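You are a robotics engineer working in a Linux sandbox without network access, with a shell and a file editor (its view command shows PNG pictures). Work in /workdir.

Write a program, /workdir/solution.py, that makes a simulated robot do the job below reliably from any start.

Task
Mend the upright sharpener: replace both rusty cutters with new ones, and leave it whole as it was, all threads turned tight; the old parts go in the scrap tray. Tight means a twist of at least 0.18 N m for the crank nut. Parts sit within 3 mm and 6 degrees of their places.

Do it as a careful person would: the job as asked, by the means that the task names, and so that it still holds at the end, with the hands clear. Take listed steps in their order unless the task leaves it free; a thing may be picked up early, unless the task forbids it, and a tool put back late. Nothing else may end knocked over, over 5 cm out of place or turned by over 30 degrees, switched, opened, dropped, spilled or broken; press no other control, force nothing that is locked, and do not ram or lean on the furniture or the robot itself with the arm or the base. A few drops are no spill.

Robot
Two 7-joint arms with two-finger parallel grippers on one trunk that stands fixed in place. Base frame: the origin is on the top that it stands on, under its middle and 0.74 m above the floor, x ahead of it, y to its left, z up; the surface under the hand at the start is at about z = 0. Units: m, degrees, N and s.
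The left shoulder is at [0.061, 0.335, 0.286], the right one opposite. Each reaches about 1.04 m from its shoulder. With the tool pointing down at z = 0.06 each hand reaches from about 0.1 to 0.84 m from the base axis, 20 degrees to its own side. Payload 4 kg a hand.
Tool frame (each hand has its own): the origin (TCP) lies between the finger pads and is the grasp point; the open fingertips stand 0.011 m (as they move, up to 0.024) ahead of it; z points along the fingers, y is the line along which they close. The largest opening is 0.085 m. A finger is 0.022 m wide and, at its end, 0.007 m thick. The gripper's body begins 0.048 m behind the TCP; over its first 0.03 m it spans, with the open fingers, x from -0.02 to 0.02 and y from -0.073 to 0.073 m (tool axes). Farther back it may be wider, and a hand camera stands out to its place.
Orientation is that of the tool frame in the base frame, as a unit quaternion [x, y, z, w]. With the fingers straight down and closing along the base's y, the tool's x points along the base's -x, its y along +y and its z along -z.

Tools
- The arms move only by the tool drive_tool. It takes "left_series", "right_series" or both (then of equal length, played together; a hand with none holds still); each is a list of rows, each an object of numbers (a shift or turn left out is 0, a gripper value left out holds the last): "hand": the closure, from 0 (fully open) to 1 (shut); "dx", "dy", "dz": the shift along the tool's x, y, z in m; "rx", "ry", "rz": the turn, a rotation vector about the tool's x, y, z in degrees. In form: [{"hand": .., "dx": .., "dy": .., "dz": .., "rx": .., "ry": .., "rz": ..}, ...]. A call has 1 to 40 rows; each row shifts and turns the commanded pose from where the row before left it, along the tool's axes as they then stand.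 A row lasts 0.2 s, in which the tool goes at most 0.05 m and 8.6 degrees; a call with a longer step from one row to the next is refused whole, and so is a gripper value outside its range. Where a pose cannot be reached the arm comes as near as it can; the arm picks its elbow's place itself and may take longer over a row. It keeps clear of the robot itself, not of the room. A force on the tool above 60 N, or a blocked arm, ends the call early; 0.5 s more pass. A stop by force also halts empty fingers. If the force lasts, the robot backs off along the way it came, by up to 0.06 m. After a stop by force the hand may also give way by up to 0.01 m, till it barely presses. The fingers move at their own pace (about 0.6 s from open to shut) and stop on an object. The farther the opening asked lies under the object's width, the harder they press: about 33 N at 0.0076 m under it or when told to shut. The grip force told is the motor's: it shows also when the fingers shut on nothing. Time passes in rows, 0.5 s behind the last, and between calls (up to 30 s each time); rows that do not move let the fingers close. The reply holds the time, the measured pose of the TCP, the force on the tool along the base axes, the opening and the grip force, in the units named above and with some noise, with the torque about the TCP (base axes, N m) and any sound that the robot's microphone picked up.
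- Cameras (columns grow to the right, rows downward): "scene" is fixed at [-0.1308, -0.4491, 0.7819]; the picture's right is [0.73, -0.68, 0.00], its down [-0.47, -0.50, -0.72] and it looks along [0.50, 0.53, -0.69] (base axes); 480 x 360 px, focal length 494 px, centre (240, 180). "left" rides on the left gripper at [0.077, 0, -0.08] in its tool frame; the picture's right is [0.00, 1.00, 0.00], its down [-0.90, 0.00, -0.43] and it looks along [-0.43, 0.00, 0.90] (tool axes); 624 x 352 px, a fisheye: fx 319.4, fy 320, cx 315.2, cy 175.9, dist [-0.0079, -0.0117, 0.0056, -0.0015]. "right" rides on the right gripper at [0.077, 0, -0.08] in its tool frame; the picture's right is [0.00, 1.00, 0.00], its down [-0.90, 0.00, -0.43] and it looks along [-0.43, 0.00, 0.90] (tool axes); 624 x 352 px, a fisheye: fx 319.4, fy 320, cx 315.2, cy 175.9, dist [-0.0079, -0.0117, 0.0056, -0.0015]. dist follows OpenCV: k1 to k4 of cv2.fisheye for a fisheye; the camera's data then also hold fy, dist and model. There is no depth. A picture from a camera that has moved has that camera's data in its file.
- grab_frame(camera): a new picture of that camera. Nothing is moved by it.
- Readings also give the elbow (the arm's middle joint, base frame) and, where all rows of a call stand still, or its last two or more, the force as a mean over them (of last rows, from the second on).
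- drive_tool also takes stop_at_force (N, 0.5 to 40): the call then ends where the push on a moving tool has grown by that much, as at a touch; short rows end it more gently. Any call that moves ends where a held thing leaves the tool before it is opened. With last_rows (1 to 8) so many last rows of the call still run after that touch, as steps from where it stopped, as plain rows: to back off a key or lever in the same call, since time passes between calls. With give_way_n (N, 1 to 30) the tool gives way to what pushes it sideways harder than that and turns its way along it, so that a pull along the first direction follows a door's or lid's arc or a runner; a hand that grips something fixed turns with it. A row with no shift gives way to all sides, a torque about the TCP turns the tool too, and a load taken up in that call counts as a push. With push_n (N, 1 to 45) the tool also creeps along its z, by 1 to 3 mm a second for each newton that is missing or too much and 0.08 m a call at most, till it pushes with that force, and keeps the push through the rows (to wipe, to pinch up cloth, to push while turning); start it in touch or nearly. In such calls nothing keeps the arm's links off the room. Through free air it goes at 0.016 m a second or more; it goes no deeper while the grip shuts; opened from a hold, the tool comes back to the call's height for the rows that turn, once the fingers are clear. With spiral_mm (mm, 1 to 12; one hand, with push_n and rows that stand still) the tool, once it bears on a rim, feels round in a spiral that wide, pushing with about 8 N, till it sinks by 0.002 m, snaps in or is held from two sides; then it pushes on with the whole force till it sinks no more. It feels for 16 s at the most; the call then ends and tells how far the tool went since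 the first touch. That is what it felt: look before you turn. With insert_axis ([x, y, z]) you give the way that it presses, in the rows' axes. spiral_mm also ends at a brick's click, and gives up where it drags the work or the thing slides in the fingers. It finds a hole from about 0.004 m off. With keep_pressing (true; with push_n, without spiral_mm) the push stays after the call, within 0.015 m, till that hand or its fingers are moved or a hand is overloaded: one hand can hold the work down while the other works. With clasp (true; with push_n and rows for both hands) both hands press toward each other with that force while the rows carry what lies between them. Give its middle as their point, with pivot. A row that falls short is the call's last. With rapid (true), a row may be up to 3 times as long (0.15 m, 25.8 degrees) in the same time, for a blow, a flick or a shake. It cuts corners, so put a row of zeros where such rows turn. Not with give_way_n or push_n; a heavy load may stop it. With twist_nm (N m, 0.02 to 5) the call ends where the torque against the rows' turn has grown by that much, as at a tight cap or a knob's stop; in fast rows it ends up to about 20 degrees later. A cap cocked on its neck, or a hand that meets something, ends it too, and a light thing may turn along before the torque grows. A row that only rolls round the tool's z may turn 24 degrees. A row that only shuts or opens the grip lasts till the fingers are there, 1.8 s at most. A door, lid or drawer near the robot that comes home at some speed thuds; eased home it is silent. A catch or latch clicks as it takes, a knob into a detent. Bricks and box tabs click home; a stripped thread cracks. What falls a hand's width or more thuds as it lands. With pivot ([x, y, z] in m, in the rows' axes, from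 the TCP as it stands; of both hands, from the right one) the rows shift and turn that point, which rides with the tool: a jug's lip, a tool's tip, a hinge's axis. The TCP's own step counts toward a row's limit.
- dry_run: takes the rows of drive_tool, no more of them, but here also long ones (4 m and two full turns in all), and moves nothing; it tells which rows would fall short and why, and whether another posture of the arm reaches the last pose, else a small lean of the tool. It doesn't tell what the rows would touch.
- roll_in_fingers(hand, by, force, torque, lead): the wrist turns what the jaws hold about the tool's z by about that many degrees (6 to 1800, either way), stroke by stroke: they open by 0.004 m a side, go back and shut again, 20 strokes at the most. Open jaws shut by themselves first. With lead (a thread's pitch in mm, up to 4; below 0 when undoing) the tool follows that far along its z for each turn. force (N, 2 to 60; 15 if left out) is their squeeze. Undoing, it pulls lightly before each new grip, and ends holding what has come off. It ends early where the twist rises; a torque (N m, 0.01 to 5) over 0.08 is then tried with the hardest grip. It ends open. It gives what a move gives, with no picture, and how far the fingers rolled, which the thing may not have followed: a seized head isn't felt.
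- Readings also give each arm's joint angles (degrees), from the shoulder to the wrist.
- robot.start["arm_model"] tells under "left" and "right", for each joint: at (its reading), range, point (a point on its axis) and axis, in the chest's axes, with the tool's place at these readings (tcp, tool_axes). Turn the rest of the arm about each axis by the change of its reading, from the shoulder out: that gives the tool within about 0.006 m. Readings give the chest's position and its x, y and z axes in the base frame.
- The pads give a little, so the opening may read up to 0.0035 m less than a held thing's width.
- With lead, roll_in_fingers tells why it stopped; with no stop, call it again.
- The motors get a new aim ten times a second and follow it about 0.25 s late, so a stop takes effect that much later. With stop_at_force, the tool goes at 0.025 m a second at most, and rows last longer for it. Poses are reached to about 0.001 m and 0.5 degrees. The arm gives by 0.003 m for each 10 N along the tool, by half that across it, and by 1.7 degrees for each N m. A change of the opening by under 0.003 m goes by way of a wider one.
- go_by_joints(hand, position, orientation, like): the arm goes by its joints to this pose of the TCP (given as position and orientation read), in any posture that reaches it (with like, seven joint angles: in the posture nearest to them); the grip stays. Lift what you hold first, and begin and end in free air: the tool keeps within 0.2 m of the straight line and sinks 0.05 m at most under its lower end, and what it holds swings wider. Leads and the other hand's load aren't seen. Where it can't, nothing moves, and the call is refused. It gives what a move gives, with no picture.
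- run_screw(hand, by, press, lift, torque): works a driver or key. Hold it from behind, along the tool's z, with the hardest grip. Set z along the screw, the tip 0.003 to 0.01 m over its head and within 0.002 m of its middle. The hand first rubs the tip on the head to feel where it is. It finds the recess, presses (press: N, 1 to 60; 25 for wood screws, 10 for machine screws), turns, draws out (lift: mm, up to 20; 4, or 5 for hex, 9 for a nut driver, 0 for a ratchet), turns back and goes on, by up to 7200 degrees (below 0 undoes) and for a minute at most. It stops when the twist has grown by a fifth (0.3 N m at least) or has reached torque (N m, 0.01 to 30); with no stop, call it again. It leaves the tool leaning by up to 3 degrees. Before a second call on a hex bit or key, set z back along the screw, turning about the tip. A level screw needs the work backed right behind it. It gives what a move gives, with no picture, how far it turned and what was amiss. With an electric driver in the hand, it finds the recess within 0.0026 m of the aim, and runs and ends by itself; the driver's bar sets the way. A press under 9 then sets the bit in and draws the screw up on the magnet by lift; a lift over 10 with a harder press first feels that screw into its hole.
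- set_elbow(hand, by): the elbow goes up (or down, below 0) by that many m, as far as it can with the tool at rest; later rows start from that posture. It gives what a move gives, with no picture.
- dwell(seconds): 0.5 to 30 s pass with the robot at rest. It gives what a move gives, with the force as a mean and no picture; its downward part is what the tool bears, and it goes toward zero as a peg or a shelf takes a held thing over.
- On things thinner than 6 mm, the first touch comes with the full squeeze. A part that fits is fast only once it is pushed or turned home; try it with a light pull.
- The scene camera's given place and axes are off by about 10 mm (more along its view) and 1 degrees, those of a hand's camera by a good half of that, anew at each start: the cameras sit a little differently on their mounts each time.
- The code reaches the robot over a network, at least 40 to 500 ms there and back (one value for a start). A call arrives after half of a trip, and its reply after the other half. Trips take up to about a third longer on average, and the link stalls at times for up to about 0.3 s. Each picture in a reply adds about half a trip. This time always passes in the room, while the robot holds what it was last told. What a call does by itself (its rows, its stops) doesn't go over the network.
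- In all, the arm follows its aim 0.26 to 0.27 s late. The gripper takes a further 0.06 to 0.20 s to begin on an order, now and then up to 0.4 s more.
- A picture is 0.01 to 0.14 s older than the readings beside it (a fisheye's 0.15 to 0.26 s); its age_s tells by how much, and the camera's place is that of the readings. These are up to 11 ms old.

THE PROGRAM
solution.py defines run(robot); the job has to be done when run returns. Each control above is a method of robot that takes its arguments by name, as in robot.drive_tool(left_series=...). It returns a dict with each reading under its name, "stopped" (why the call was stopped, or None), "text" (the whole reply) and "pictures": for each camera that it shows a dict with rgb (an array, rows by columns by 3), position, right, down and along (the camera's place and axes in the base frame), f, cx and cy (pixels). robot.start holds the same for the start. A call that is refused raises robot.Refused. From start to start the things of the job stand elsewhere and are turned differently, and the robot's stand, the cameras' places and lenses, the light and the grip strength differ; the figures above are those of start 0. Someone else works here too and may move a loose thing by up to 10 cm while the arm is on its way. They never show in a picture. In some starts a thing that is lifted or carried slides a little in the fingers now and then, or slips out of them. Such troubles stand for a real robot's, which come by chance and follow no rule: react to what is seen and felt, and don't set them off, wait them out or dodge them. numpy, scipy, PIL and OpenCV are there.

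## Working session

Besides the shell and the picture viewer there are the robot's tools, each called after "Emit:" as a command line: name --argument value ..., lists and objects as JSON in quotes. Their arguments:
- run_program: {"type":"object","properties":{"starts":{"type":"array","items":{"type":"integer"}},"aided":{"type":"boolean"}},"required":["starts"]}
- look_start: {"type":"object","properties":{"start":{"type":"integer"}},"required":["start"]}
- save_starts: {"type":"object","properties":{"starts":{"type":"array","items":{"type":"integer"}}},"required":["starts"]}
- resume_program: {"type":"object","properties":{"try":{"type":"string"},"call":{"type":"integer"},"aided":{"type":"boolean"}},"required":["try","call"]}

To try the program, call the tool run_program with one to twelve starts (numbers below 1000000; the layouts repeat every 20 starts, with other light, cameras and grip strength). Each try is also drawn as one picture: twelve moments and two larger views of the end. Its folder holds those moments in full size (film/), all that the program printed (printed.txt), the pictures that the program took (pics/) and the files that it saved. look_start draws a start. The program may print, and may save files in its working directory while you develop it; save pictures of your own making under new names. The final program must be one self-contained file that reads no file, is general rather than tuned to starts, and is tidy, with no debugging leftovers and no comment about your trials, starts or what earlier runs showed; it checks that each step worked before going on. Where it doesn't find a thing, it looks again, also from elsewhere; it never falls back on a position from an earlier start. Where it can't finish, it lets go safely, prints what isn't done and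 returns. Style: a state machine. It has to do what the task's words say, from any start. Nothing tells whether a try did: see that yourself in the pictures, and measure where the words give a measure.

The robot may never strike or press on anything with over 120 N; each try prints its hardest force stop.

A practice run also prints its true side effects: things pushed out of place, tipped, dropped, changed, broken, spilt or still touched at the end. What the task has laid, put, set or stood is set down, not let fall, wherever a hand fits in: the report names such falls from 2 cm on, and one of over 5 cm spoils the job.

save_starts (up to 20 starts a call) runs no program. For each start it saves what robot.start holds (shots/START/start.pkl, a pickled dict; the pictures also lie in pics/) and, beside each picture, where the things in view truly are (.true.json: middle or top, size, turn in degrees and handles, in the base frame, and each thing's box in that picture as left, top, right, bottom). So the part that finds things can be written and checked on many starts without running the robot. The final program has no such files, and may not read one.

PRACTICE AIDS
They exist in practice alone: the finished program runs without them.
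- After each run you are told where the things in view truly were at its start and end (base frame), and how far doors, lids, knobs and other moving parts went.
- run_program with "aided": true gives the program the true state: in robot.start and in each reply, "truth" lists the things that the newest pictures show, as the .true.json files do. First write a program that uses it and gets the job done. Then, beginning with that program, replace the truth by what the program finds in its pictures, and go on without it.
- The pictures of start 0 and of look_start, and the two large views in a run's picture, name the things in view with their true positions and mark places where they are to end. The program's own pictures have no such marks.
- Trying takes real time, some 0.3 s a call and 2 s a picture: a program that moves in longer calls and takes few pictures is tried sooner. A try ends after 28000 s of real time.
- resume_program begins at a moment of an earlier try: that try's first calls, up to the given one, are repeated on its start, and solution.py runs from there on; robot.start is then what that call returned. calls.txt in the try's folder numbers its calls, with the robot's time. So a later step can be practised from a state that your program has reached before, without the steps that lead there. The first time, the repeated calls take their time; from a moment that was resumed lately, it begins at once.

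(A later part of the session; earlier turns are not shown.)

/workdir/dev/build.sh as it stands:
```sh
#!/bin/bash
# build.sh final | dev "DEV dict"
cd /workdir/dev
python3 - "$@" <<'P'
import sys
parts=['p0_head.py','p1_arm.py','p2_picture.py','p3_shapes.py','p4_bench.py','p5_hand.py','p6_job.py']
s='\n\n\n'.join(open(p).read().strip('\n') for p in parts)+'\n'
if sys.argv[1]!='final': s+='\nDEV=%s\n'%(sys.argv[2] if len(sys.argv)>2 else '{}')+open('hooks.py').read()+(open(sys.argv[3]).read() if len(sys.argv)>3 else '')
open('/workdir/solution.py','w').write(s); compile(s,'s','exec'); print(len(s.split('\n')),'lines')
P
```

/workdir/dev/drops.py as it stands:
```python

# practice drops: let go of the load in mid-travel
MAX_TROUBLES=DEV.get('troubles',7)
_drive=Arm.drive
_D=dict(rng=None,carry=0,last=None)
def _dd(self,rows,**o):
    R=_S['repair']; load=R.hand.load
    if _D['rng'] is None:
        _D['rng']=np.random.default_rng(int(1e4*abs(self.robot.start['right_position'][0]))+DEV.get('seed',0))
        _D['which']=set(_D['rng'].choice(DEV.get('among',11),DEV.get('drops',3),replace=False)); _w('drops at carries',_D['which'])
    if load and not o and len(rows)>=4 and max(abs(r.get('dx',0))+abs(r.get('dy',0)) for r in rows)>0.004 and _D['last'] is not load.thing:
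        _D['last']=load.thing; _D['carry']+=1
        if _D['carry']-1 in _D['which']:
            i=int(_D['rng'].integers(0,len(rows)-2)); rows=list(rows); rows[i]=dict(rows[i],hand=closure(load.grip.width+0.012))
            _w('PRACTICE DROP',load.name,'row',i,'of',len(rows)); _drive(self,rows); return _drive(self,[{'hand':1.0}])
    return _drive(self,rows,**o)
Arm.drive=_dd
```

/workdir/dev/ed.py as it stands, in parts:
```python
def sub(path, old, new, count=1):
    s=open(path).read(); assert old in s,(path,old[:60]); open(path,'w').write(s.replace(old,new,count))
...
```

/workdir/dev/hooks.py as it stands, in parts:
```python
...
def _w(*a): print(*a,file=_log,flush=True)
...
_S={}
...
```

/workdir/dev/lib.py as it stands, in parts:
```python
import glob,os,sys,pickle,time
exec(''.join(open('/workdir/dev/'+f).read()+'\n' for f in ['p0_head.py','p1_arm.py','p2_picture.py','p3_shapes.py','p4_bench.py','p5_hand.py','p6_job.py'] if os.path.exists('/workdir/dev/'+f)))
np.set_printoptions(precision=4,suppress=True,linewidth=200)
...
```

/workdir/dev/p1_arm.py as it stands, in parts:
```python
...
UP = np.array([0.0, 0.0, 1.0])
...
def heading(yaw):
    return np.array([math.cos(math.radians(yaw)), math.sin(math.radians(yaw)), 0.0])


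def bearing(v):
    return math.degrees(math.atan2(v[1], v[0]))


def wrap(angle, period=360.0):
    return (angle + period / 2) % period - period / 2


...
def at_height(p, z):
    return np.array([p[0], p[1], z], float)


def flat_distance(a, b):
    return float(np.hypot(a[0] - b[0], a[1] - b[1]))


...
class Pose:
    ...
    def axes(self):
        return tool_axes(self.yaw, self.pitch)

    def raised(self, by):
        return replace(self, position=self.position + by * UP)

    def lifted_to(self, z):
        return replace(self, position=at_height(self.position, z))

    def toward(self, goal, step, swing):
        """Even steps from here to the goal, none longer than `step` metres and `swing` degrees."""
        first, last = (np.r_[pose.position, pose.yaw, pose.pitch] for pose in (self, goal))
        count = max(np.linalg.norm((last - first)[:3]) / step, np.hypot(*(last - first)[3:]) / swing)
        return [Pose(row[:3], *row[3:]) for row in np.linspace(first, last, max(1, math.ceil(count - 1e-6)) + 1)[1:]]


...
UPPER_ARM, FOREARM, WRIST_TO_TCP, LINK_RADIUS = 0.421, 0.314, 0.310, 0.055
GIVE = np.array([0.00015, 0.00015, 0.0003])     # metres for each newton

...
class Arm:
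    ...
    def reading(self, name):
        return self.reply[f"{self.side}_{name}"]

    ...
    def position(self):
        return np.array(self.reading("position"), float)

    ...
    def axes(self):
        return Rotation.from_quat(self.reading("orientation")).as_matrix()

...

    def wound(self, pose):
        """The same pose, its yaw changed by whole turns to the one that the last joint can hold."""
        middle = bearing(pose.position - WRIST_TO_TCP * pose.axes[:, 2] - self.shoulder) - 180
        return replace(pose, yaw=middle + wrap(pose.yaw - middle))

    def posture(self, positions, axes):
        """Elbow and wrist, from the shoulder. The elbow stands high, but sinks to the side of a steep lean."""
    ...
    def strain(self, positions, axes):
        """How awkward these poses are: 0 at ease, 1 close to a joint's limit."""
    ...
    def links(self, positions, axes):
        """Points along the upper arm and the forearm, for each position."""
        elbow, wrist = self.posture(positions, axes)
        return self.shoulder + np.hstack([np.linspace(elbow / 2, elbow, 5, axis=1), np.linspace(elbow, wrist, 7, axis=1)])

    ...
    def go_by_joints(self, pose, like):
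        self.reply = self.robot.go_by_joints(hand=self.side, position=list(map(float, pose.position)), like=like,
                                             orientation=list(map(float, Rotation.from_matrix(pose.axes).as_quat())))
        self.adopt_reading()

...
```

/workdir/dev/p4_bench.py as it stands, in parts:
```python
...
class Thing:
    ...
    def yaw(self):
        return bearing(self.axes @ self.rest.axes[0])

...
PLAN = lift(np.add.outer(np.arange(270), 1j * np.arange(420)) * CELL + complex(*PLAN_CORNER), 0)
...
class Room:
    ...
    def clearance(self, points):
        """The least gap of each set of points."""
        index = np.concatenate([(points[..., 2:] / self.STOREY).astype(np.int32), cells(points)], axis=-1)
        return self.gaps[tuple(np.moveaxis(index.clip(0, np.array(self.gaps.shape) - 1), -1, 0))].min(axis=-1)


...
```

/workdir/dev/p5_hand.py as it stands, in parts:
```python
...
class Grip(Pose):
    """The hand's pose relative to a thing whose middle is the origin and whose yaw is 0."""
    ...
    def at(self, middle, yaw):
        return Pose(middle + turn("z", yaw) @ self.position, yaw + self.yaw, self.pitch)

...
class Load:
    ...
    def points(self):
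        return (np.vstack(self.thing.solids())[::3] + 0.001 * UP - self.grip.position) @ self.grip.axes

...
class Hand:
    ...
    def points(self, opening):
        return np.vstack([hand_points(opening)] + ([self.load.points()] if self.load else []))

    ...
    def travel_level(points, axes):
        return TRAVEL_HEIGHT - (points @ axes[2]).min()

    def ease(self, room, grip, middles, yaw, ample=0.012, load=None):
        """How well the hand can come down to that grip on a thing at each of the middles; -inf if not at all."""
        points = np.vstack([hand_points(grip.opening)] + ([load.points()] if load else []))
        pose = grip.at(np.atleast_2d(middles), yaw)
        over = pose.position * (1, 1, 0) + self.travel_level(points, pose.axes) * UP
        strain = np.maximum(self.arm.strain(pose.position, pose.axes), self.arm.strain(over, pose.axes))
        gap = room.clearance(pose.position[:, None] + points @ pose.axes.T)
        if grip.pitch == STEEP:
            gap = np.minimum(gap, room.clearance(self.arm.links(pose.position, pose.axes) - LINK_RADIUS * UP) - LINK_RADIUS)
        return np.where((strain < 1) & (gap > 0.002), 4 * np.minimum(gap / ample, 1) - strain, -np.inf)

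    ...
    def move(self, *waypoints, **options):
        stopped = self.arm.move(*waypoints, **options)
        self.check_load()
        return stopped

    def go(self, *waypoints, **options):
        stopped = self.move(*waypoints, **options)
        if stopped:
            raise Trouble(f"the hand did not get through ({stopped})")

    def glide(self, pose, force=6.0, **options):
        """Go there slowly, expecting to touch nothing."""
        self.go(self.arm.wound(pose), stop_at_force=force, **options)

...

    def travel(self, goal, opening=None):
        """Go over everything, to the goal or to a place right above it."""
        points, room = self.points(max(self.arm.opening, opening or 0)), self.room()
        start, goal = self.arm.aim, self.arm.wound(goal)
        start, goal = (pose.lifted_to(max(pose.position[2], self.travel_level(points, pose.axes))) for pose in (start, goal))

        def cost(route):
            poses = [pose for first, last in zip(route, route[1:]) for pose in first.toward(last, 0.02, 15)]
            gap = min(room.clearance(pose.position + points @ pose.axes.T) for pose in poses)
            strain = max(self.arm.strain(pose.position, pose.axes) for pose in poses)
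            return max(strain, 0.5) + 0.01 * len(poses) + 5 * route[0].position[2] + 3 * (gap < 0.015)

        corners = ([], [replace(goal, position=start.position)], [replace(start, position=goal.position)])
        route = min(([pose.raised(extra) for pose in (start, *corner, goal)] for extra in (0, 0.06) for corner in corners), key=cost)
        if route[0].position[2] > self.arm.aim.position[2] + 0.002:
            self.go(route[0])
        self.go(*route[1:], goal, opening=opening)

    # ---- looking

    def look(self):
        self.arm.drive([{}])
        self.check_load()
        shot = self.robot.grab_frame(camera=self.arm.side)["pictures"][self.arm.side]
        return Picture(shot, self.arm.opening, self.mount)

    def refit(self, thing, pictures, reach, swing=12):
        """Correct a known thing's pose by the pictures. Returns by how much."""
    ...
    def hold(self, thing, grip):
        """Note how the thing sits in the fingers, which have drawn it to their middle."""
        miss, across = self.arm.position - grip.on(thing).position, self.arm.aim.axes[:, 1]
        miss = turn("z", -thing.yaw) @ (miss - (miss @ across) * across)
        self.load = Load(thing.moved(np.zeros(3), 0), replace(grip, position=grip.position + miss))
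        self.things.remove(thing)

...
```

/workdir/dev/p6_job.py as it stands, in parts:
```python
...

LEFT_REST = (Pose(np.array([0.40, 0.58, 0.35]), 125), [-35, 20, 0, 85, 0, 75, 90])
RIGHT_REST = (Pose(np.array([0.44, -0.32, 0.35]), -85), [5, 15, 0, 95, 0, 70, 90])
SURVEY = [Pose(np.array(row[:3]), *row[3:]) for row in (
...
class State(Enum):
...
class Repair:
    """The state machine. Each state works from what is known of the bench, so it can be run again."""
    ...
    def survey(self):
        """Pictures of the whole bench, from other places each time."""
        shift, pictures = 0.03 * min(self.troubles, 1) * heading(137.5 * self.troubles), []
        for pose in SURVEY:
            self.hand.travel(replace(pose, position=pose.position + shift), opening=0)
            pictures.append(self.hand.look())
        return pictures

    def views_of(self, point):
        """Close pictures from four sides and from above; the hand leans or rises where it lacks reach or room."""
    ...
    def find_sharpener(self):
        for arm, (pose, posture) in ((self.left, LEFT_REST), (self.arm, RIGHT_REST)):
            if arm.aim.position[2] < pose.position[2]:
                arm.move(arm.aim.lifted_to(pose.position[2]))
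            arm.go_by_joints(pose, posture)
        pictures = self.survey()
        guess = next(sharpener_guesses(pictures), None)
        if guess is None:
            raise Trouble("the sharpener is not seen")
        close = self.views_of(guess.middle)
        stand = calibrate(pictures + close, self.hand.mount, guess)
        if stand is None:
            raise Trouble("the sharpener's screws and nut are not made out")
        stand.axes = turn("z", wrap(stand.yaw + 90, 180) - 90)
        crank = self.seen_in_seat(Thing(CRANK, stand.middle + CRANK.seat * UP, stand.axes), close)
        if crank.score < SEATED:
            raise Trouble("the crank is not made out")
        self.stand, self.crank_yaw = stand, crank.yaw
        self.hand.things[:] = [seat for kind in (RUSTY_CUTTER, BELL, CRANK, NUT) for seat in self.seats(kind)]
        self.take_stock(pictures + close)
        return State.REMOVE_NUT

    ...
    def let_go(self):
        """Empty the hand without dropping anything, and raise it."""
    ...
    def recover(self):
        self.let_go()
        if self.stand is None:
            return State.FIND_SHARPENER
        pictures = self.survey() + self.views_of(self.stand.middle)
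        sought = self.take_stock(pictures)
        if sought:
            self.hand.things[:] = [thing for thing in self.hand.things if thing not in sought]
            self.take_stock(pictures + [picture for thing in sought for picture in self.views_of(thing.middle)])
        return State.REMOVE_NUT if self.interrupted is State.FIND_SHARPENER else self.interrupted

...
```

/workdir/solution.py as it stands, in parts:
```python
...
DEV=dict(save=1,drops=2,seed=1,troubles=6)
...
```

View /tmp/m.png

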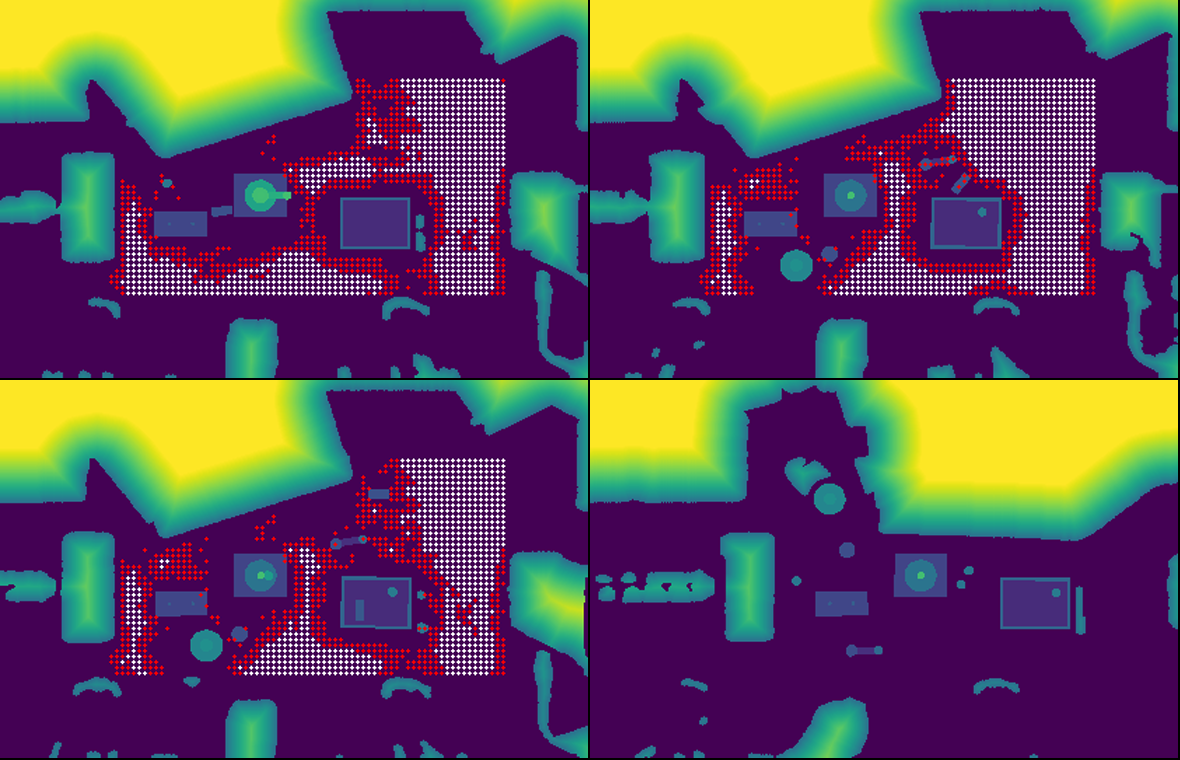

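```bash
cd /workdir/dev; cat ed.py; cat x1.py; python3 - <<'E'
exec(open('/workdir/dev/ed.py').read())
sub('p1_arm.py','''    def wound(self, pose):
        """The same pose, its yaw changed by whole turns to the one that the last joint can hold."""
        middle = bearing(pose.position - WRIST_TO_TCP * pose.axes[:, 2] - self.shoulder) - 180
        return replace(pose, yaw=middle + wrap(pose.yaw - middle))
''','''    def wrist_bearing(self, pose):
        return bearing(pose.position - WRIST_TO_TCP * pose.axes[:, 2] - self.shoulder)

    def wound(self, pose):
        """The same pose, its yaw changed by whole turns to the one that the last joint can hold."""
        middle = self.wrist_bearing(pose) - 180
        return replace(pose, yaw=middle + wrap(pose.yaw - middle))

    def at_ease(self, pose):
        """A nearby upright pose from which the tool can turn to any yaw."""
        return Pose(at_height(self.shoulder + EASY_REACH * heading(self.wrist_bearing(pose)), pose.position[2]), pose.yaw)
''')
sub('p1_arm.py','''GIVE = np''','''EASY_REACH = 0.40
GIVE = np''')
sub('p5_hand.py','''            gap = np.minimum(gap, room.clearance(self.arm.links(pose.position, pose.axes) - LINK_RADIUS * UP) - LINK_RADIUS)''',
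'''            links = self.arm.links(pose.position, pose.axes) - (LINK_RADIUS + ample) * UP
            gap = np.minimum(gap, room.clearance(links) - LINK_RADIUS)''')
s=open('p5_hand.py').read(); a=s.index('    def travel(self'); b=s.index('    # ---- looking\n')
s=s[:a]+'''    def route(self, goal, points):
        """The way over everything to the goal or to a place right above it, round what would strain the arm."""
        def aloft(pose):
            return pose.lifted_to(max(pose.position[2], self.travel_level(points, pose.axes)))

        def cost(route):
            poses = [pose for first, last in zip(route, route[1:]) for pose in first.toward(last, 0.02, 15)]
            gaps = np.array([room.clearance(pose.position + points @ pose.axes.T) for pose in poses])
            strains = np.array([self.arm.strain(pose.position, pose.axes) for pose in poses])
            return 5 * route[0].position[2] + np.sum(0.01 + 2 * np.maximum(strains - 0.5, 0) ** 2 + np.maximum(1 - gaps / 0.015, 0))

        room, start, end = self.room(), aloft(self.arm.aim), aloft(goal)
        detours = ([], [replace(end, position=start.position)], [replace(start, position=end.position)],
                   [aloft(self.arm.at_ease(pose)) for pose in (start, end)])
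        return [*min(([pose.raised(extra) for pose in (start, *detour, end)] for extra in (0, 0.06) for detour in detours), key=cost), end]

    def travel(self, goal, opening=None):
        start, *route = self.route(self.arm.wound(goal), self.points(max(self.arm.opening, opening or 0)))
        if start.position[2] > self.arm.aim.position[2] + 0.002:
            self.go(start)
        self.go(*route, opening=opening)

'''+s[b:]
open('p5_hand.py','w').write(s)
sub('p6_job.py','''            return State.FIND_SHARPENER
        pictures = self.survey() + self.views_of(self.stand.middle)
''','''            return State.FIND_SHARPENER
        self.arm.move(self.arm.at_ease(self.arm.aim).lifted_to(REST_HEIGHT))
        self.arm.go_by_joints(*RIGHT_REST)
        pictures = self.survey() + self.views_of(self.stand.middle)
''')
sub('p6_job.py','''LEFT_REST = (Pose(np.array([0.40, 0.58, 0.35]), 125), [-35, 20, 0, 85, 0, 75, 90])
RIGHT_REST = (Pose(np.array([0.44, -0.32, 0.35]), -85), [5, 15, 0, 95, 0, 70, 90])''','''REST_HEIGHT = 0.35
LEFT_REST = (Pose(np.array([0.40, 0.58, REST_HEIGHT]), 125), [-35, 20, 0, 85, 0, 75, 90])
RIGHT_REST = (Pose(np.array([0.44, -0.32, REST_HEIGHT]), -85), [5, 15, 0, 95, 0, 70, 90])''')
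sub('p6_job.py','''            if arm.aim.position[2] < pose.position[2]:
                arm.move(arm.aim.lifted_to(pose.position[2]))''','''            if arm.aim.position[2] < REST_HEIGHT:
                arm.move(arm.aim.lifted_to(REST_HEIGHT))''')
E
```

```text
def sub(path, old, new, count=1):
    s=open(path).read(); assert old in s,(path,old[:60]); open(path,'w').write(s.replace(old,new,count))
def between(path, a, b, new):
    s=open(path).read(); i=s.index(a); k=s.index(b,i) if b else len(s); open(path,'w').write(s[:i]+new+s[k:])

def run(robot):
    R=Repair(robot); A=R.arm; H=R.hand
    for arm,(pose,posture) in ((R.left,LEFT_REST),(A,RIGHT_REST)): arm.go_by_joints(pose,posture)
    for D,b in ((.33,-20),(.42,-10),(.52,0),(.60,0),(.36,65),(.5,72)):
        for rel in (-140,-120,-100,-80,-60,60,80,100,120,140):
            p=A.shoulder*(1,1,0)+D*heading(b)+.19*UP; y=b+180+rel
            g=Pose(p,y,55); s=A.strain(p,g.axes)
            if s>1 or (A.links(p[None],g.axes)[0,:,0]>.56).any(): continue
            a=A.move(A.aim.lifted_to(.3),A.wound(Pose(p+.1*UP,y,0)),A.wound(Pose(p,y,0))); b_=A.move(A.wound(g))
            e,w=A.posture(p,g.axes); x,yy,z=unit(w-e)@g.axes
            print(D,b,rel,'s%.1f'%s,'j6 %.0f'%math.degrees(math.acos(z)),np.round(e+A.shoulder,2),np.round(A.reading('elbow'),2),[round(j) for j in A.reading('joint angles')],(a or '')[:20],(b_ or '')[:30],'LEANT' if 'leant' in A.reply['text'] else '',file=_log,flush=True)
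            A.move(A.wound(Pose(p,y,0)))
```

```bash
cd /workdir/dev; cat > x2.py <<'E'

def run(robot):
    R=Repair(robot); A=R.arm; H=R.hand; _S.update(spy=type('S',(),dict(np=13,truth=None)),repair=R)
    R.find_sharpener(); room=H.room(); rng=np.random.default_rng(int(1e4*abs(robot.start['right_position'][0])))
    spots=PLAN[R.open_area]; bad=0
    for n in range(DEV.get('n',70)):
        while True:
            g=Grip(0.03*UP,rng.uniform(-180,180),rng.choice([0,0,22,-22,55,-35]),0.02); m=spots[rng.integers(len(spots))]+0.02*UP
            if flat_distance(m,R.stand.middle)<0.35 and H.ease(room,g,m,0)[0]>3: break
        pose=A.wound(g.at(m,0)); route=H.route(pose,H.points(g.opening))
        S=max(A.strain(p.position,p.axes) for a,b in zip(route,route[1:]) for p in a.toward(b,.02,15)); out=''
        try:
            H.travel(pose,g.opening); out='T'; H.glide(pose.raised(0.015)); out='ok'
        except Trouble as e: out+=' FAIL '+str(e)[30:60]
        e,w=A.posture(A.position,A.axes); dev=np.linalg.norm(e+A.shoulder-A.reading('elbow'))
        _w('%2d'%n,np.round(m[:2],2),'y%4.0f p%3.0f'%(pose.yaw,pose.pitch),'s%.2f'%A.strain(pose.position,pose.axes),'route',len(route)-3,'%.2f'%S,'dev %.2f'%dev,[round(j) for j in A.reading('joint angles')],out)
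        if 'FAIL' in out:
            bad+=1; R.let_go(); A.move(A.at_ease(A.aim).lifted_to(REST_HEIGHT)); A.go_by_joints(*RIGHT_REST)
    print('failures',bad)
E
./build.sh dev "dict(n=80)" x2.py
```

```text
1688 lines
```

Emit:
run_program --starts '[8,14]'

```text
start 8: the program ran to its end; ended at 1033 s after 283 calls; force stops 0; side effects: none; picture: runs/025_start8/film.png
truly, at the start (base frame, m): new cutter middle [0.318, 0.096, 0.021], turned -136.0 degrees; new cutter middle [0.34, -0.273, 0.021], turned 105.0 degrees; bell housing middle [0.33, -0.17, 0.068], turned -90.0 degrees; crank middle [0.33, -0.197, 0.118], turned -90.0 degrees; crank nut middle [0.33, -0.17, 0.123], turned -90.0 degrees; scrap tray top [0.27, -0.415, 0.004], turned -90.0 degrees; leaflet middle [0.512, -0.299, 0.133], turned -92.0 degrees; eraser plug middle [0.389, 0.173, 0.019], turned -90.0 degrees; eraser plug middle [0.347, 0.173, 0.019], turned -90.0 degrees; cutter board middle [0.27, 0.0, 0.012], turned -90.0 degrees; ferrule middle [0.389, 0.217, 0.017], turned -90.0 degrees; scrap tray middle [0.27, -0.415, 0.015], turned -90.0 degrees; eraser plug middle [0.305, 0.173, 0.019], turned -90.0 degrees; ferrule middle [0.347, 0.217, 0.017], turned -90.0 degrees
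truly, at the end (base frame, m): new cutter middle [0.318, 0.096, 0.021], turned -136.0 degrees; new cutter middle [0.34, -0.273, 0.021], turned 105.0 degrees; bell housing middle [0.33, -0.17, 0.068], turned -90.0 degrees; crank middle [0.33, -0.197, 0.118], turned -90.0 degrees; crank nut middle [0.33, -0.17, 0.123], turned -90.0 degrees; scrap tray top [0.27, -0.415, 0.004], turned -90.0 degrees; eraser plug middle [0.389, 0.173, 0.019], turned -90.0 degrees; ferrule middle [0.389, 0.217, 0.017], turned -90.0 degrees; eraser plug middle [0.347, 0.173, 0.019], turned -90.0 degrees; ferrule middle [0.347, 0.217, 0.017], turned -90.0 degrees; eraser plug middle [0.305, 0.173, 0.019], turned -90.0 degrees; tip board middle [0.305, 0.195, 0.006], turned -90.0 degrees; ferrule middle [0.305, 0.217, 0.017], turned -90.0 degrees; eraser plug middle [0.263, 0.173, 0.019], turned -90.0 degrees; ferrule middle [0.263, 0.217, 0.017], turned -90.0 degrees; cutter board middle [0.27, 0.0, 0.012], turned -90.0 degrees
failures 0

start 14: the program ran to its end; ended at 994 s after 283 calls; force stops 0; side effects: none; picture: runs/025_start14/film.png
truly, at the start (base frame, m): new cutter middle [0.296, 0.061, 0.009], turned -175.0 degrees; new cutter middle [0.356, 0.18, 0.021], turned -165.0 degrees; bell housing middle [0.33, -0.02, 0.068], turned -90.0 degrees; crank middle [0.33, -0.047, 0.118], turned -90.0 degrees; crank nut middle [0.33, -0.02, 0.123], turned -90.0 degrees; scrap tray top [0.27, -0.265, 0.004], turned -90.0 degrees; scrap tray middle [0.27, -0.265, 0.015], turned -90.0 degrees; leaflet middle [0.566, 0.018, 0.133], turned -73.0 degrees; cutter board middle [0.27, 0.15, 0.012], turned -90.0 degrees
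truly, at the end (base frame, m): new cutter middle [0.296, 0.061, 0.009], turned -175.0 degrees; new cutter middle [0.356, 0.18, 0.021], turned -165.0 degrees; bell housing middle [0.33, -0.02, 0.068], turned -90.0 degrees; crank middle [0.33, -0.047, 0.118], turned -90.0 degrees; crank nut middle [0.33, -0.02, 0.123], turned -90.0 degrees; scrap tray top [0.27, -0.265, 0.004], turned -90.0 degrees; cutter board middle [0.27, 0.15, 0.012], turned -90.0 degrees; scrap tray middle [0.27, -0.265, 0.015], turned -90.0 degrees; leaflet middle [0.589, 0.57, 0.133], turned -90.0 degrees; eraser plug middle [0.221, 0.323, 0.019], turned -90.0 degrees; eraser plug middle [0.263, 0.323, 0.019], turned -90.0 degrees; jumbo pencil middle [0.389, 0.79, 0.077], turned -40.0 degrees; jumbo pencil middle [0.347, 0.79, 0.077], turned -90.0 degrees; eraser plug middle [0.305, 0.323, 0.019], turned -90.0 degrees; jumbo pencil middle [0.305, 0.79, 0.077], turned 10.0 degrees; jumbo pencil middle [0.263, 0.79, 0.077], turned -15.0 degrees
failures 0
```

```bash
cd /workdir/dev; for s in 8 14; do grep -E "^ ?[0-9]+ \[" ../runs/025_start$s/log.txt | awk '{for(i=1;i<=NF;i++) if($i=="dev") d=$(i+1); if(d>0.17) print}' | cut -c1-120; done; cat ../runs/025_start*/log.txt | grep -oE "route [0-9]" | sort | uniq -c; cat ../runs/025_start*/log.txt | grep -E "route [0-9] (1\.|0\.9)" | cut -c1-120
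```

```text
14 [ 0.43 -0.01] y -31 p  0 s0.17 route 0 0.17 dev 0.19 [10, 54, -54, 95, 51, 58, 68] ok
19 [ 0.26 -0.1 ] y -55 p 22 s0.98 route 1 0.38 dev 0.20 [-11, 44, -56, 132, 37, 23, 56] ok
25 [ 0.15 -0.05] y  30 p  0 s0.75 route 1 0.87 dev 0.31 [23, 57, -79, 131, 70, 62, 63] ok
26 [0.14 0.11] y -50 p  0 s0.00 route 0 0.52 dev 0.20 [46, 51, -56, 104, 52, 55, 5] ok
32 [0.29 0.03] y-271 p-35 s0.55 route 0 0.06 dev 0.26 [-4, 56, -62, 135, -54, -24, -68] ok
39 [0.26 0.03] y  21 p  0 s0.80 route 0 0.80 dev 0.22 [24, 51, -59, 110, 55, 54, 90] ok
56 [0.19 0.  ] y  22 p  0 s0.67 route 1 0.67 dev 0.28 [24, 56, -74, 121, 66, 61, 68] ok
58 [ 0.34 -0.04] y -54 p  0 s0.00 route 0 0.00 dev 0.20 [9, 48, -57, 114, 54, 50, 29] ok
62 [0.25 0.07] y  -6 p  0 s0.18 route 0 0.49 dev 0.22 [29, 54, -61, 105, 57, 58, 60] ok
 4 [0.19 0.  ] y -17 p 22 s0.82 route 0 0.54 dev 0.24 [11, 55, -63, 117, 38, 43, 70] ok
 5 [ 0.47 -0.3 ] y -22 p-22 s0.14 route 0 0.54 dev 0.18 [-22, 43, -52, 130, 93, 46, 58] ok
11 [0.17 0.16] y  32 p  0 s0.71 route 0 0.71 dev 0.27 [42, 66, -72, 91, 65, 73, 87] ok
12 [ 0.52 -0.31] y-347 p-35 s0.68 route 0 0.47 dev 0.21 [-42, 51, -55, 136, -43, -38, -110] ok
14 [0.31 0.18] y  30 p  0 s0.91 route 0 0.91 dev 0.25 [33, 72, -75, 78, 68, 80, 103] ok
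19 [0.16 0.05] y -26 p  0 s0.00 route 0 0.00 dev 0.21 [38, 49, -59, 114, 56, 51, 26] ok
20 [0.25 0.08] y  60 p-35 s0.70 route 1 0.20 dev 0.28 [26, 59, -66, 137, 124, 62, 64] ok
21 [0.21 0.12] y -52 p  0 s0.00 route 1 0.03 dev 0.19 [41, 52, -52, 98, 49, 56, 15] ok
25 [ 0.29 -0.25] y-307 p 55 s0.49 route 0 1.10 dev 0.33 [48, 56, 18, 100, 4, 77, -159] ok
    140 route 0
     12 route 1
      8 route 2
14 [0.31 0.18] y  30 p  0 s0.91 route 0 0.91 dev 0.25 [33, 72, -75, 78, 68, 80, 103] ok
25 [ 0.29 -0.25] y-307 p 55 s0.49 route 0 1.10 dev 0.33 [48, 56, 18, 100, 4, 77, -159] ok
26 [0.15 0.11] y-234 p  0 s0.65 route 1 1.22 dev 0.02 [76, 37, -3, 105, 3, 38, -135] ok
72 [ 0.34 -0.22] y -11 p  0 s0.95 route 0 0.95 dev 0.04 [9, 27, -14, 131, 16, 23, 132] ok
11 [ 0.29 -0.46] y-308 p  0 s0.99 route 2 1.32 dev 0.02 [-19, 23, 13, 140, -16, 18, -82] ok
21 [ 0.21 -0.01] y-260 p  0 s0.92 route 0 0.92 dev 0.01 [63, 29, -2, 123, 2, 28, -147] ok
23 [ 0.31 -0.45] y-248 p  0 s0.77 route 2 1.10 dev 0.02 [-30, 24, -5, 138, 7, 18, -50] ok
47 [0.38 0.05] y-275 p  0 s0.90 route 0 0.90 dev 0.03 [55, 41, 10, 96, -10, 44, -136] ok
71 [ 0.37 -0.32] y-323 p  0 s0.93 route 0 0.93 dev 0.03 [13, 27, 15, 131, -16, 24, -128] ok
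```

```bash
cd /workdir/dev; ./build.sh final
```

```text
1609 lines
```

Emit:
run_program --starts '[37,34]'

```text
start 37: the program ran to its end; ended at 1327 s after 546 calls; force stops 0; side effects: none; picture: runs/026_start37/film.png
truly, at the start (base frame, m): new cutter middle [0.266, 0.025, 0.009], turned -74.0 degrees; new cutter middle [0.341, 0.03, 0.021], turned 120.0 degrees; bell housing middle [0.33, -0.17, 0.068], turned -90.0 degrees; crank middle [0.33, -0.197, 0.118], turned -90.0 degrees; crank nut middle [0.33, -0.17, 0.123], turned -90.0 degrees; scrap tray top [0.218, -0.184, 0.004], turned -95.0 degrees; leaflet middle [0.551, -0.298, 0.133], turned -98.0 degrees; eraser plug middle [0.389, 0.173, 0.019], turned -90.0 degrees; eraser plug middle [0.347, 0.173, 0.019], turned -90.0 degrees; ferrule middle [0.389, 0.217, 0.017], turned -90.0 degrees; eraser plug middle [0.305, 0.173, 0.019], turned -90.0 degrees; ferrule middle [0.347, 0.217, 0.017], turned -90.0 degrees
truly, at the end (base frame, m): new cutter middle [0.33, -0.153, 0.061], turned -125.0 degrees; new cutter middle [0.33, -0.188, 0.061], turned 57.0 degrees; bell housing middle [0.33, -0.17, 0.068], turned -179.0 degrees; crank middle [0.33, -0.197, 0.117], turned -91.0 degrees; crank nut middle [0.33, -0.17, 0.123], turned 91.0 degrees; rusty cutter middle [0.233, -0.219, 0.025], turned -105.0 degrees; rusty cutter middle [0.196, -0.169, 0.025], turned 44.0 degrees; scrap tray top [0.218, -0.184, 0.004], turned -95.0 degrees; leaflet middle [0.551, -0.298, 0.133], turned -98.0 degrees; jumbo pencil middle [0.389, 0.64, 0.077], turned -40.0 degrees; jumbo pencil middle [0.347, 0.64, 0.077], turned -90.0 degrees; scrap tray middle [0.218, -0.184,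 0.015], turned -95.0 degrees; jumbo pencil middle [0.305, 0.64, 0.077], turned 10.0 degrees; jumbo pencil middle [0.263, 0.64, 0.077], turned -15.0 degrees; jumbo pencil middle [0.221, 0.64, 0.077], turned -65.0 degrees; jumbo pencil block middle [0.305, 0.64, 0.016], turned -90.0 degrees
Trouble while taking off the crank: the crank slipped from the fingers
Trouble while fitting the bell housing: the bell housing slipped from the fingers
The sharpener is mended.

start 34: the program ran to its end; ended at 1109 s after 511 calls; force stops 0; side effects: none; picture: runs/026_start34/film.png
truly, at the start (base frame, m): new cutter middle [0.296, 0.061, 0.009], turned -175.0 degrees; new cutter middle [0.356, 0.18, 0.021], turned -165.0 degrees; bell housing middle [0.33, -0.02, 0.068], turned -90.0 degrees; crank middle [0.33, -0.047, 0.118], turned -90.0 degrees; crank nut middle [0.33, -0.02, 0.123], turned -90.0 degrees; scrap tray top [0.27, -0.265, 0.004], turned -90.0 degrees; cutter board middle [0.27, 0.15, 0.012], turned -90.0 degrees; leaflet middle [0.566, 0.018, 0.133], turned -73.0 degrees; eraser plug middle [0.347, 0.323, 0.019], turned -90.0 degrees; eraser plug middle [0.389, 0.323, 0.019], turned -90.0 degrees; eraser plug middle [0.305, 0.323, 0.019], turned -90.0 degrees; eraser plug middle [0.263, 0.323, 0.019], turned -90.0 degrees; eraser plug middle [0.221, 0.323, 0.019], turned -90.0 degrees; ferrule middle [0.347, 0.367, 0.017], turned -90.0 degrees; tip board middle [0.305, 0.345, 0.006], turned -90.0 degrees; ferrule middle [0.389, 0.367, 0.017], turned -90.0 degrees
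truly, at the end (base frame, m): new cutter middle [0.33, -0.002, 0.061], turned -34.0 degrees; new cutter middle [0.33, -0.038, 0.061], turned 133.0 degrees; bell housing middle [0.33, -0.02, 0.068], turned -90.0 degrees; crank middle [0.33, -0.047, 0.117], turned -90.0 degrees; crank nut middle [0.33, -0.02, 0.123], turned 70.0 degrees; rusty cutter middle [0.262, -0.231, 0.025], turned 180.0 degrees; rusty cutter middle [0.295, -0.293, 0.025], turned -30.0 degrees; scrap tray top [0.27, -0.265, 0.004], turned -90.0 degrees; scrap tray middle [0.27, -0.265, 0.015], turned -90.0 degrees; leaflet middle [0.589, 0.57, 0.133], turned -90.0 degrees; jumbo pencil middle [0.389, 0.79, 0.077], turned -40.0 degrees; jumbo pencil middle [0.347, 0.79, 0.077], turned -90.0 degrees; jumbo pencil middle [0.305, 0.79, 0.077], turned 10.0 degrees; jumbo pencil middle [0.263, 0.79, 0.077], turned -15.0 degrees; jumbo pencil middle [0.221, 0.79, 0.077], turned -65.0 degrees; ferrule middle [0.389, 0.367, 0.017], turned -90.0 degrees
Trouble while fitting the bell housing: the bell housing does not go down into its seat
The sharpener is mended.
```

View /workdir/runs/026_start37/film.png

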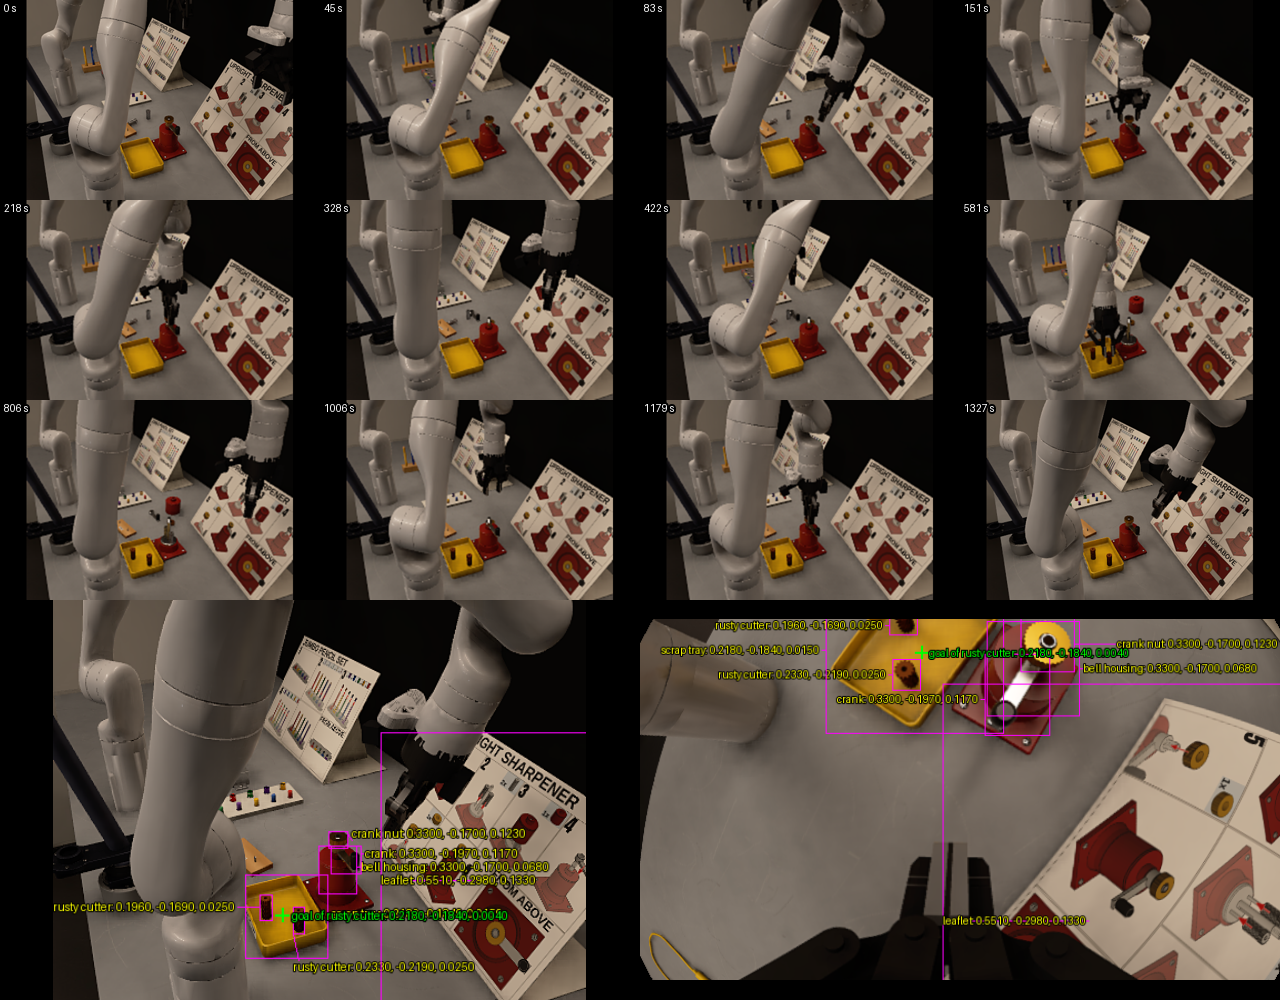

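```bash
cd /workdir/runs; ls 026_start34 026_start34/pics | head -20; wc 026_start34/calls.txt; sed -n 1,5p 026_start34/calls.txt | cut -c1-300; grep -n spiral 026_start3*/calls.txt | cut -c1-400
```

```text
026_start34:
calls.txt
film
film.png
pics
printed.txt
solution.py

026_start34/pics:
000_left.json
000_left.png
000_right.json
000_right.png
000_scene.json
000_scene.png
006_right.json
006_right.png
010_right.json
010_right.png
013_right.json
  511  2044 11658 026_start34/calls.txt
1 3.5 s go_by_joints
2 7.0 s go_by_joints
3 9.2 s drive_tool
4 10.0 s drive_tool
5 10.1 s grab_frame
```

```bash
cd /workdir/runs/026_start34; n=$(grep go_by calls.txt | sed -n 3p | cut -d' ' -f1); sed -n "$((n-32)),$((n+2))p" calls.txt | tr '\n' ';'; echo; ls pics | grep png | tr '\n' ' '; cat pics/006_right.json | head -c 600; ls film; cat ../../dev/mont.py
```

```text
256 583.9 s grab_frame;257 587.2 s drive_tool;258 588.0 s drive_tool;259 588.1 s grab_frame;260 594.8 s drive_tool;261 595.5 s drive_tool;262 595.6 s grab_frame;263 599.4 s drive_tool;264 600.2 s drive_tool;265 600.2 s grab_frame;266 603.4 s drive_tool;267 604.2 s drive_tool;268 604.3 s grab_frame;269 605.2 s drive_tool;270 607.5 s drive_tool;271 609.2 s drive_tool;272 610.6 s drive_tool;273 612.2 s drive_tool;274 614.2 s drive_tool;275 615.0 s drive_tool;276 618.6 s drive_tool;277 622.6 s drive_tool;278 626.8 s drive_tool;279 630.7 s drive_tool;280 637.0 s drive_tool;281 638.9 s drive_tool;282 639.9 s drive_tool;283 642.1 s drive_tool;284 643.0 s drive_tool;285 643.0 s grab_frame;286 646.9 s drive_tool;287 648.5 s drive_tool;288 653.6 s go_by_joints;289 655.6 s drive_tool;290 656.4 s drive_tool;
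000_left.png 000_right.png 000_scene.png 006_right.png 010_right.png 013_right.png 017_right.png 020_right.png 024_right.png 027_right.png 031_right.png 035_right.png 038_right.png 042_right.png 045_right.png 049_right.png 123_right.png 138_right.png 153_right.png 157_right.png 160_right.png 163_right.png 167_right.png 170_right.png 179_right.png 187_right.png 197_right.png 204_right.png 209_right.png 212_right.png 228_right.png 231_right.png 244_right.png 248_right.png 252_right.png 255_right.png 271_right.png 274_right.png 289_right.png 292_right.png 295_right.png 298_right.png 301_right.png 305_right.png 308_right.png 326_right.png 332_right.png 335_right.png 338_right.png 341_right.png 345_right.png 348_right.png 351_right.png 354_right.png 357_right.png 360_right.png 363_right.png 366_right.png 370_right.png 373_right.png 376_right.png 379_right.png 382_right.png 385_right.png 389_right.png 392_right.png 407_right.png 410_right.png 425_right.png 428_right.png 431_right.png 434_right.png 437_right.png 441_right.png 444_right.png 525_right.png 528_right.png 531_right.png 534_right.png 537_right.png 540_right.png 543_right.png 546_right.png 549_right.png 552_right.png 556_right.png 559_right.png 562_right.png {"position": [0.3695, -0.3221, 0.3588], "right": [0.7675, 0.641, -0.0003], "down": [0.5793, -0.6935, 0.4282], "along": [0.2742, -0.3288, -0.9037], "f": 319.4, "cx": 315.2, "cy": 175.9, "fy": 320.0, "dist": [-0.0079, -0.0117, 0.0056, -0.0015], "model": "fisheye", "age_s": 0.216}00_0s.png
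01_44s.png
02_89s.png
03_144s.png
04_181s.png
05_277s.png
06_345s.png
07_481s.png
08_599s.png
09_836s.png
10_989s.png
11_1109s.png
import sys,pickle,cv2,numpy as np,glob,os
def load(f):
    if f.endswith('.pkl'): return pickle.load(open(f,'rb'))['rgb'][:,:,::-1].copy()
    return cv2.imread(f)
if __name__=='__main__':
    cols=int(sys.argv[1]); sc=float(sys.argv[2]); fs=sys.argv[3:]
    crop=None
    if ',' in fs[0]: crop=[int(x) for x in fs[0].split(',')]; fs=fs[1:]
    ims=[]
    for f in fs:
        im=load(f)
        if crop: im=im[crop[1]:crop[3],crop[0]:crop[2]]
        im=cv2.resize(im,None,fx=sc,fy=sc,interpolation=cv2.INTER_CUBIC)
        cv2.putText(im,os.path.basename(f)[:-4],(4,16),0,0.5,(0,255,0),1); ims.append(im)
    H=max(i.shape[0] for i in ims);W=max(i.shape[1] for i in ims)
    ims=[cv2.copyMakeBorder(i,0,H-i.shape[0],0,W-i.shape[1],0) for i in ims]
    while len(ims)%cols: ims.append(np.zeros_like(ims[0]))
    cv2.imwrite('/tmp/m.png',np.vstack([np.hstack(ims[i:i+cols]) for i in range(0,len(ims),cols)]))
```

```bash
cd /workdir/runs/026_start34/pics; python3 /workdir/dev/mont.py 2 1.0 255_right.png 271_right.png 274_right.png 289_right.png 292_right.png 326_right.png; for f in 271 274 289 292 295 298 301 305 308 326; do echo $f $(cut -c1-45 ${f}_right.json); done; cd ..; sed -n "266,290p" calls.txt | head -0; grep -n grab calls.txt | awk '{print $1,$2}' | sed -n '28,50p' | tr '\n' ';'
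```

```text
271 {"position": [0.2142, 0.0037, 0.2524], "right
274 {"position": [0.2182, 0.0041, 0.1692], "right
289 {"position": [0.2553, 0.0069, 0.2539], "right
292 {"position": [0.3425, 0.0551, 0.254], "right"
295 {"position": [0.4048, -0.0211, 0.2544], "righ
298 {"position": [0.3417, -0.0967, 0.2542], "righ
301 {"position": [0.3286, -0.0202, 0.2696], "righ
305 {"position": [0.1401, 0.1961, 0.241], "right"
308 {"position": [0.1413, 0.194, 0.1812], "right"
326 {"position": [0.1427, 0.1937, 0.1799], "right
193:193 458.3;196:196 464.2;208:208 493.5;212:212 501.8;215:215 507.7;218:218 509.4;233:233 547.8;236:236 552.7;250:250 575.7;253:253 579.9;256:256 583.9;259:259 588.1;262:262 595.6;265:265 600.2;268:268 604.3;285:285 643.0;291:291 656.5;294:294 661.5;297:297 664.8;300:300 668.3;303:303 671.5;306:306 677.1;309:309 680.6;
```

View /tmp/m.png

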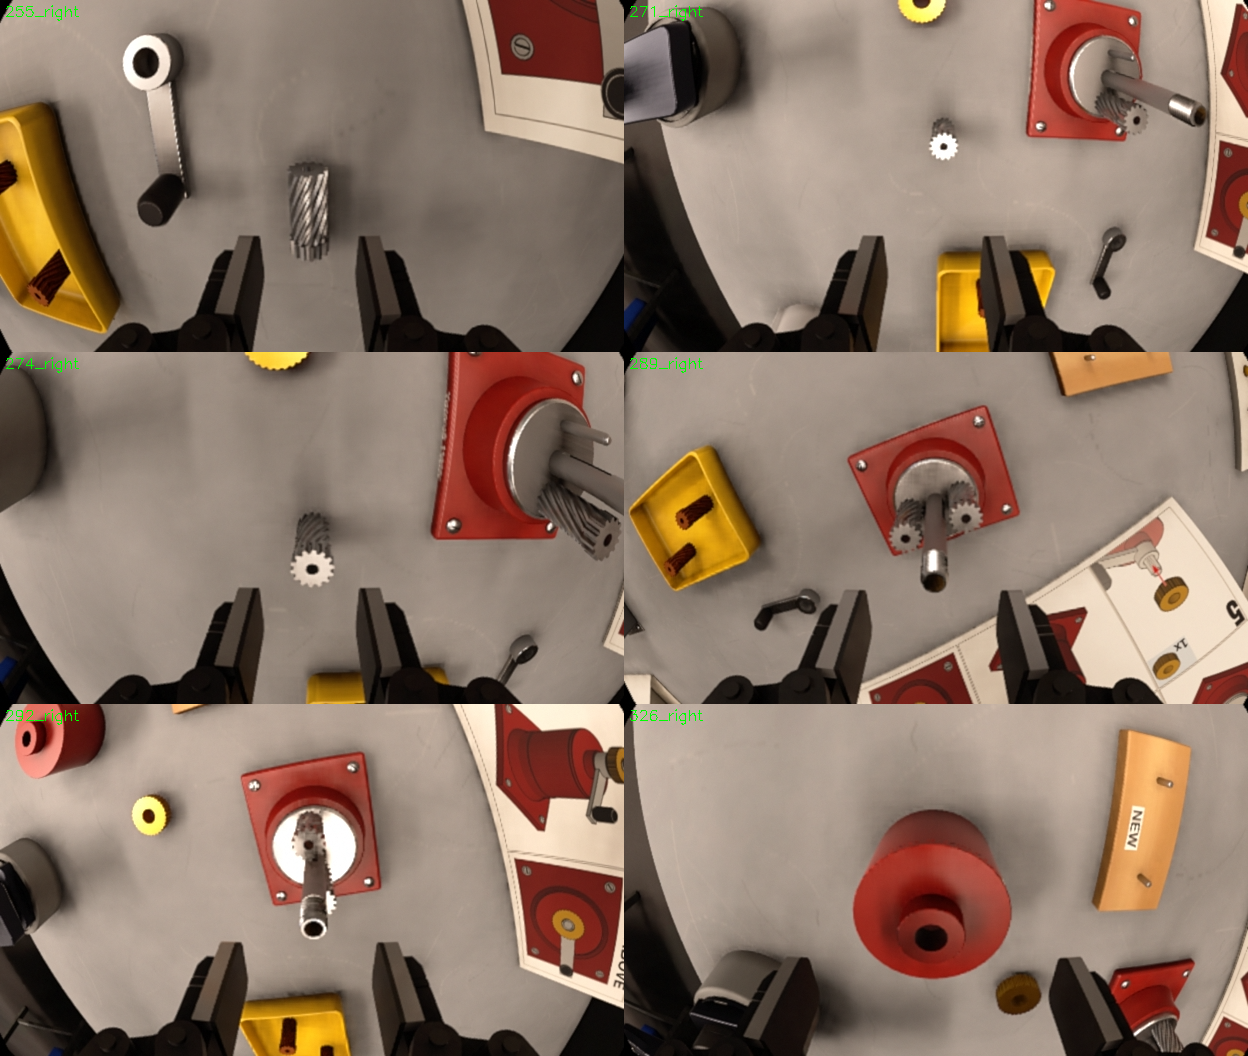

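```bash
cd /workdir/dev; ./build.sh dev "dict(save=1,drops=2,seed=1,troubles=6)" drops.py
```

```text
1686 lines
```

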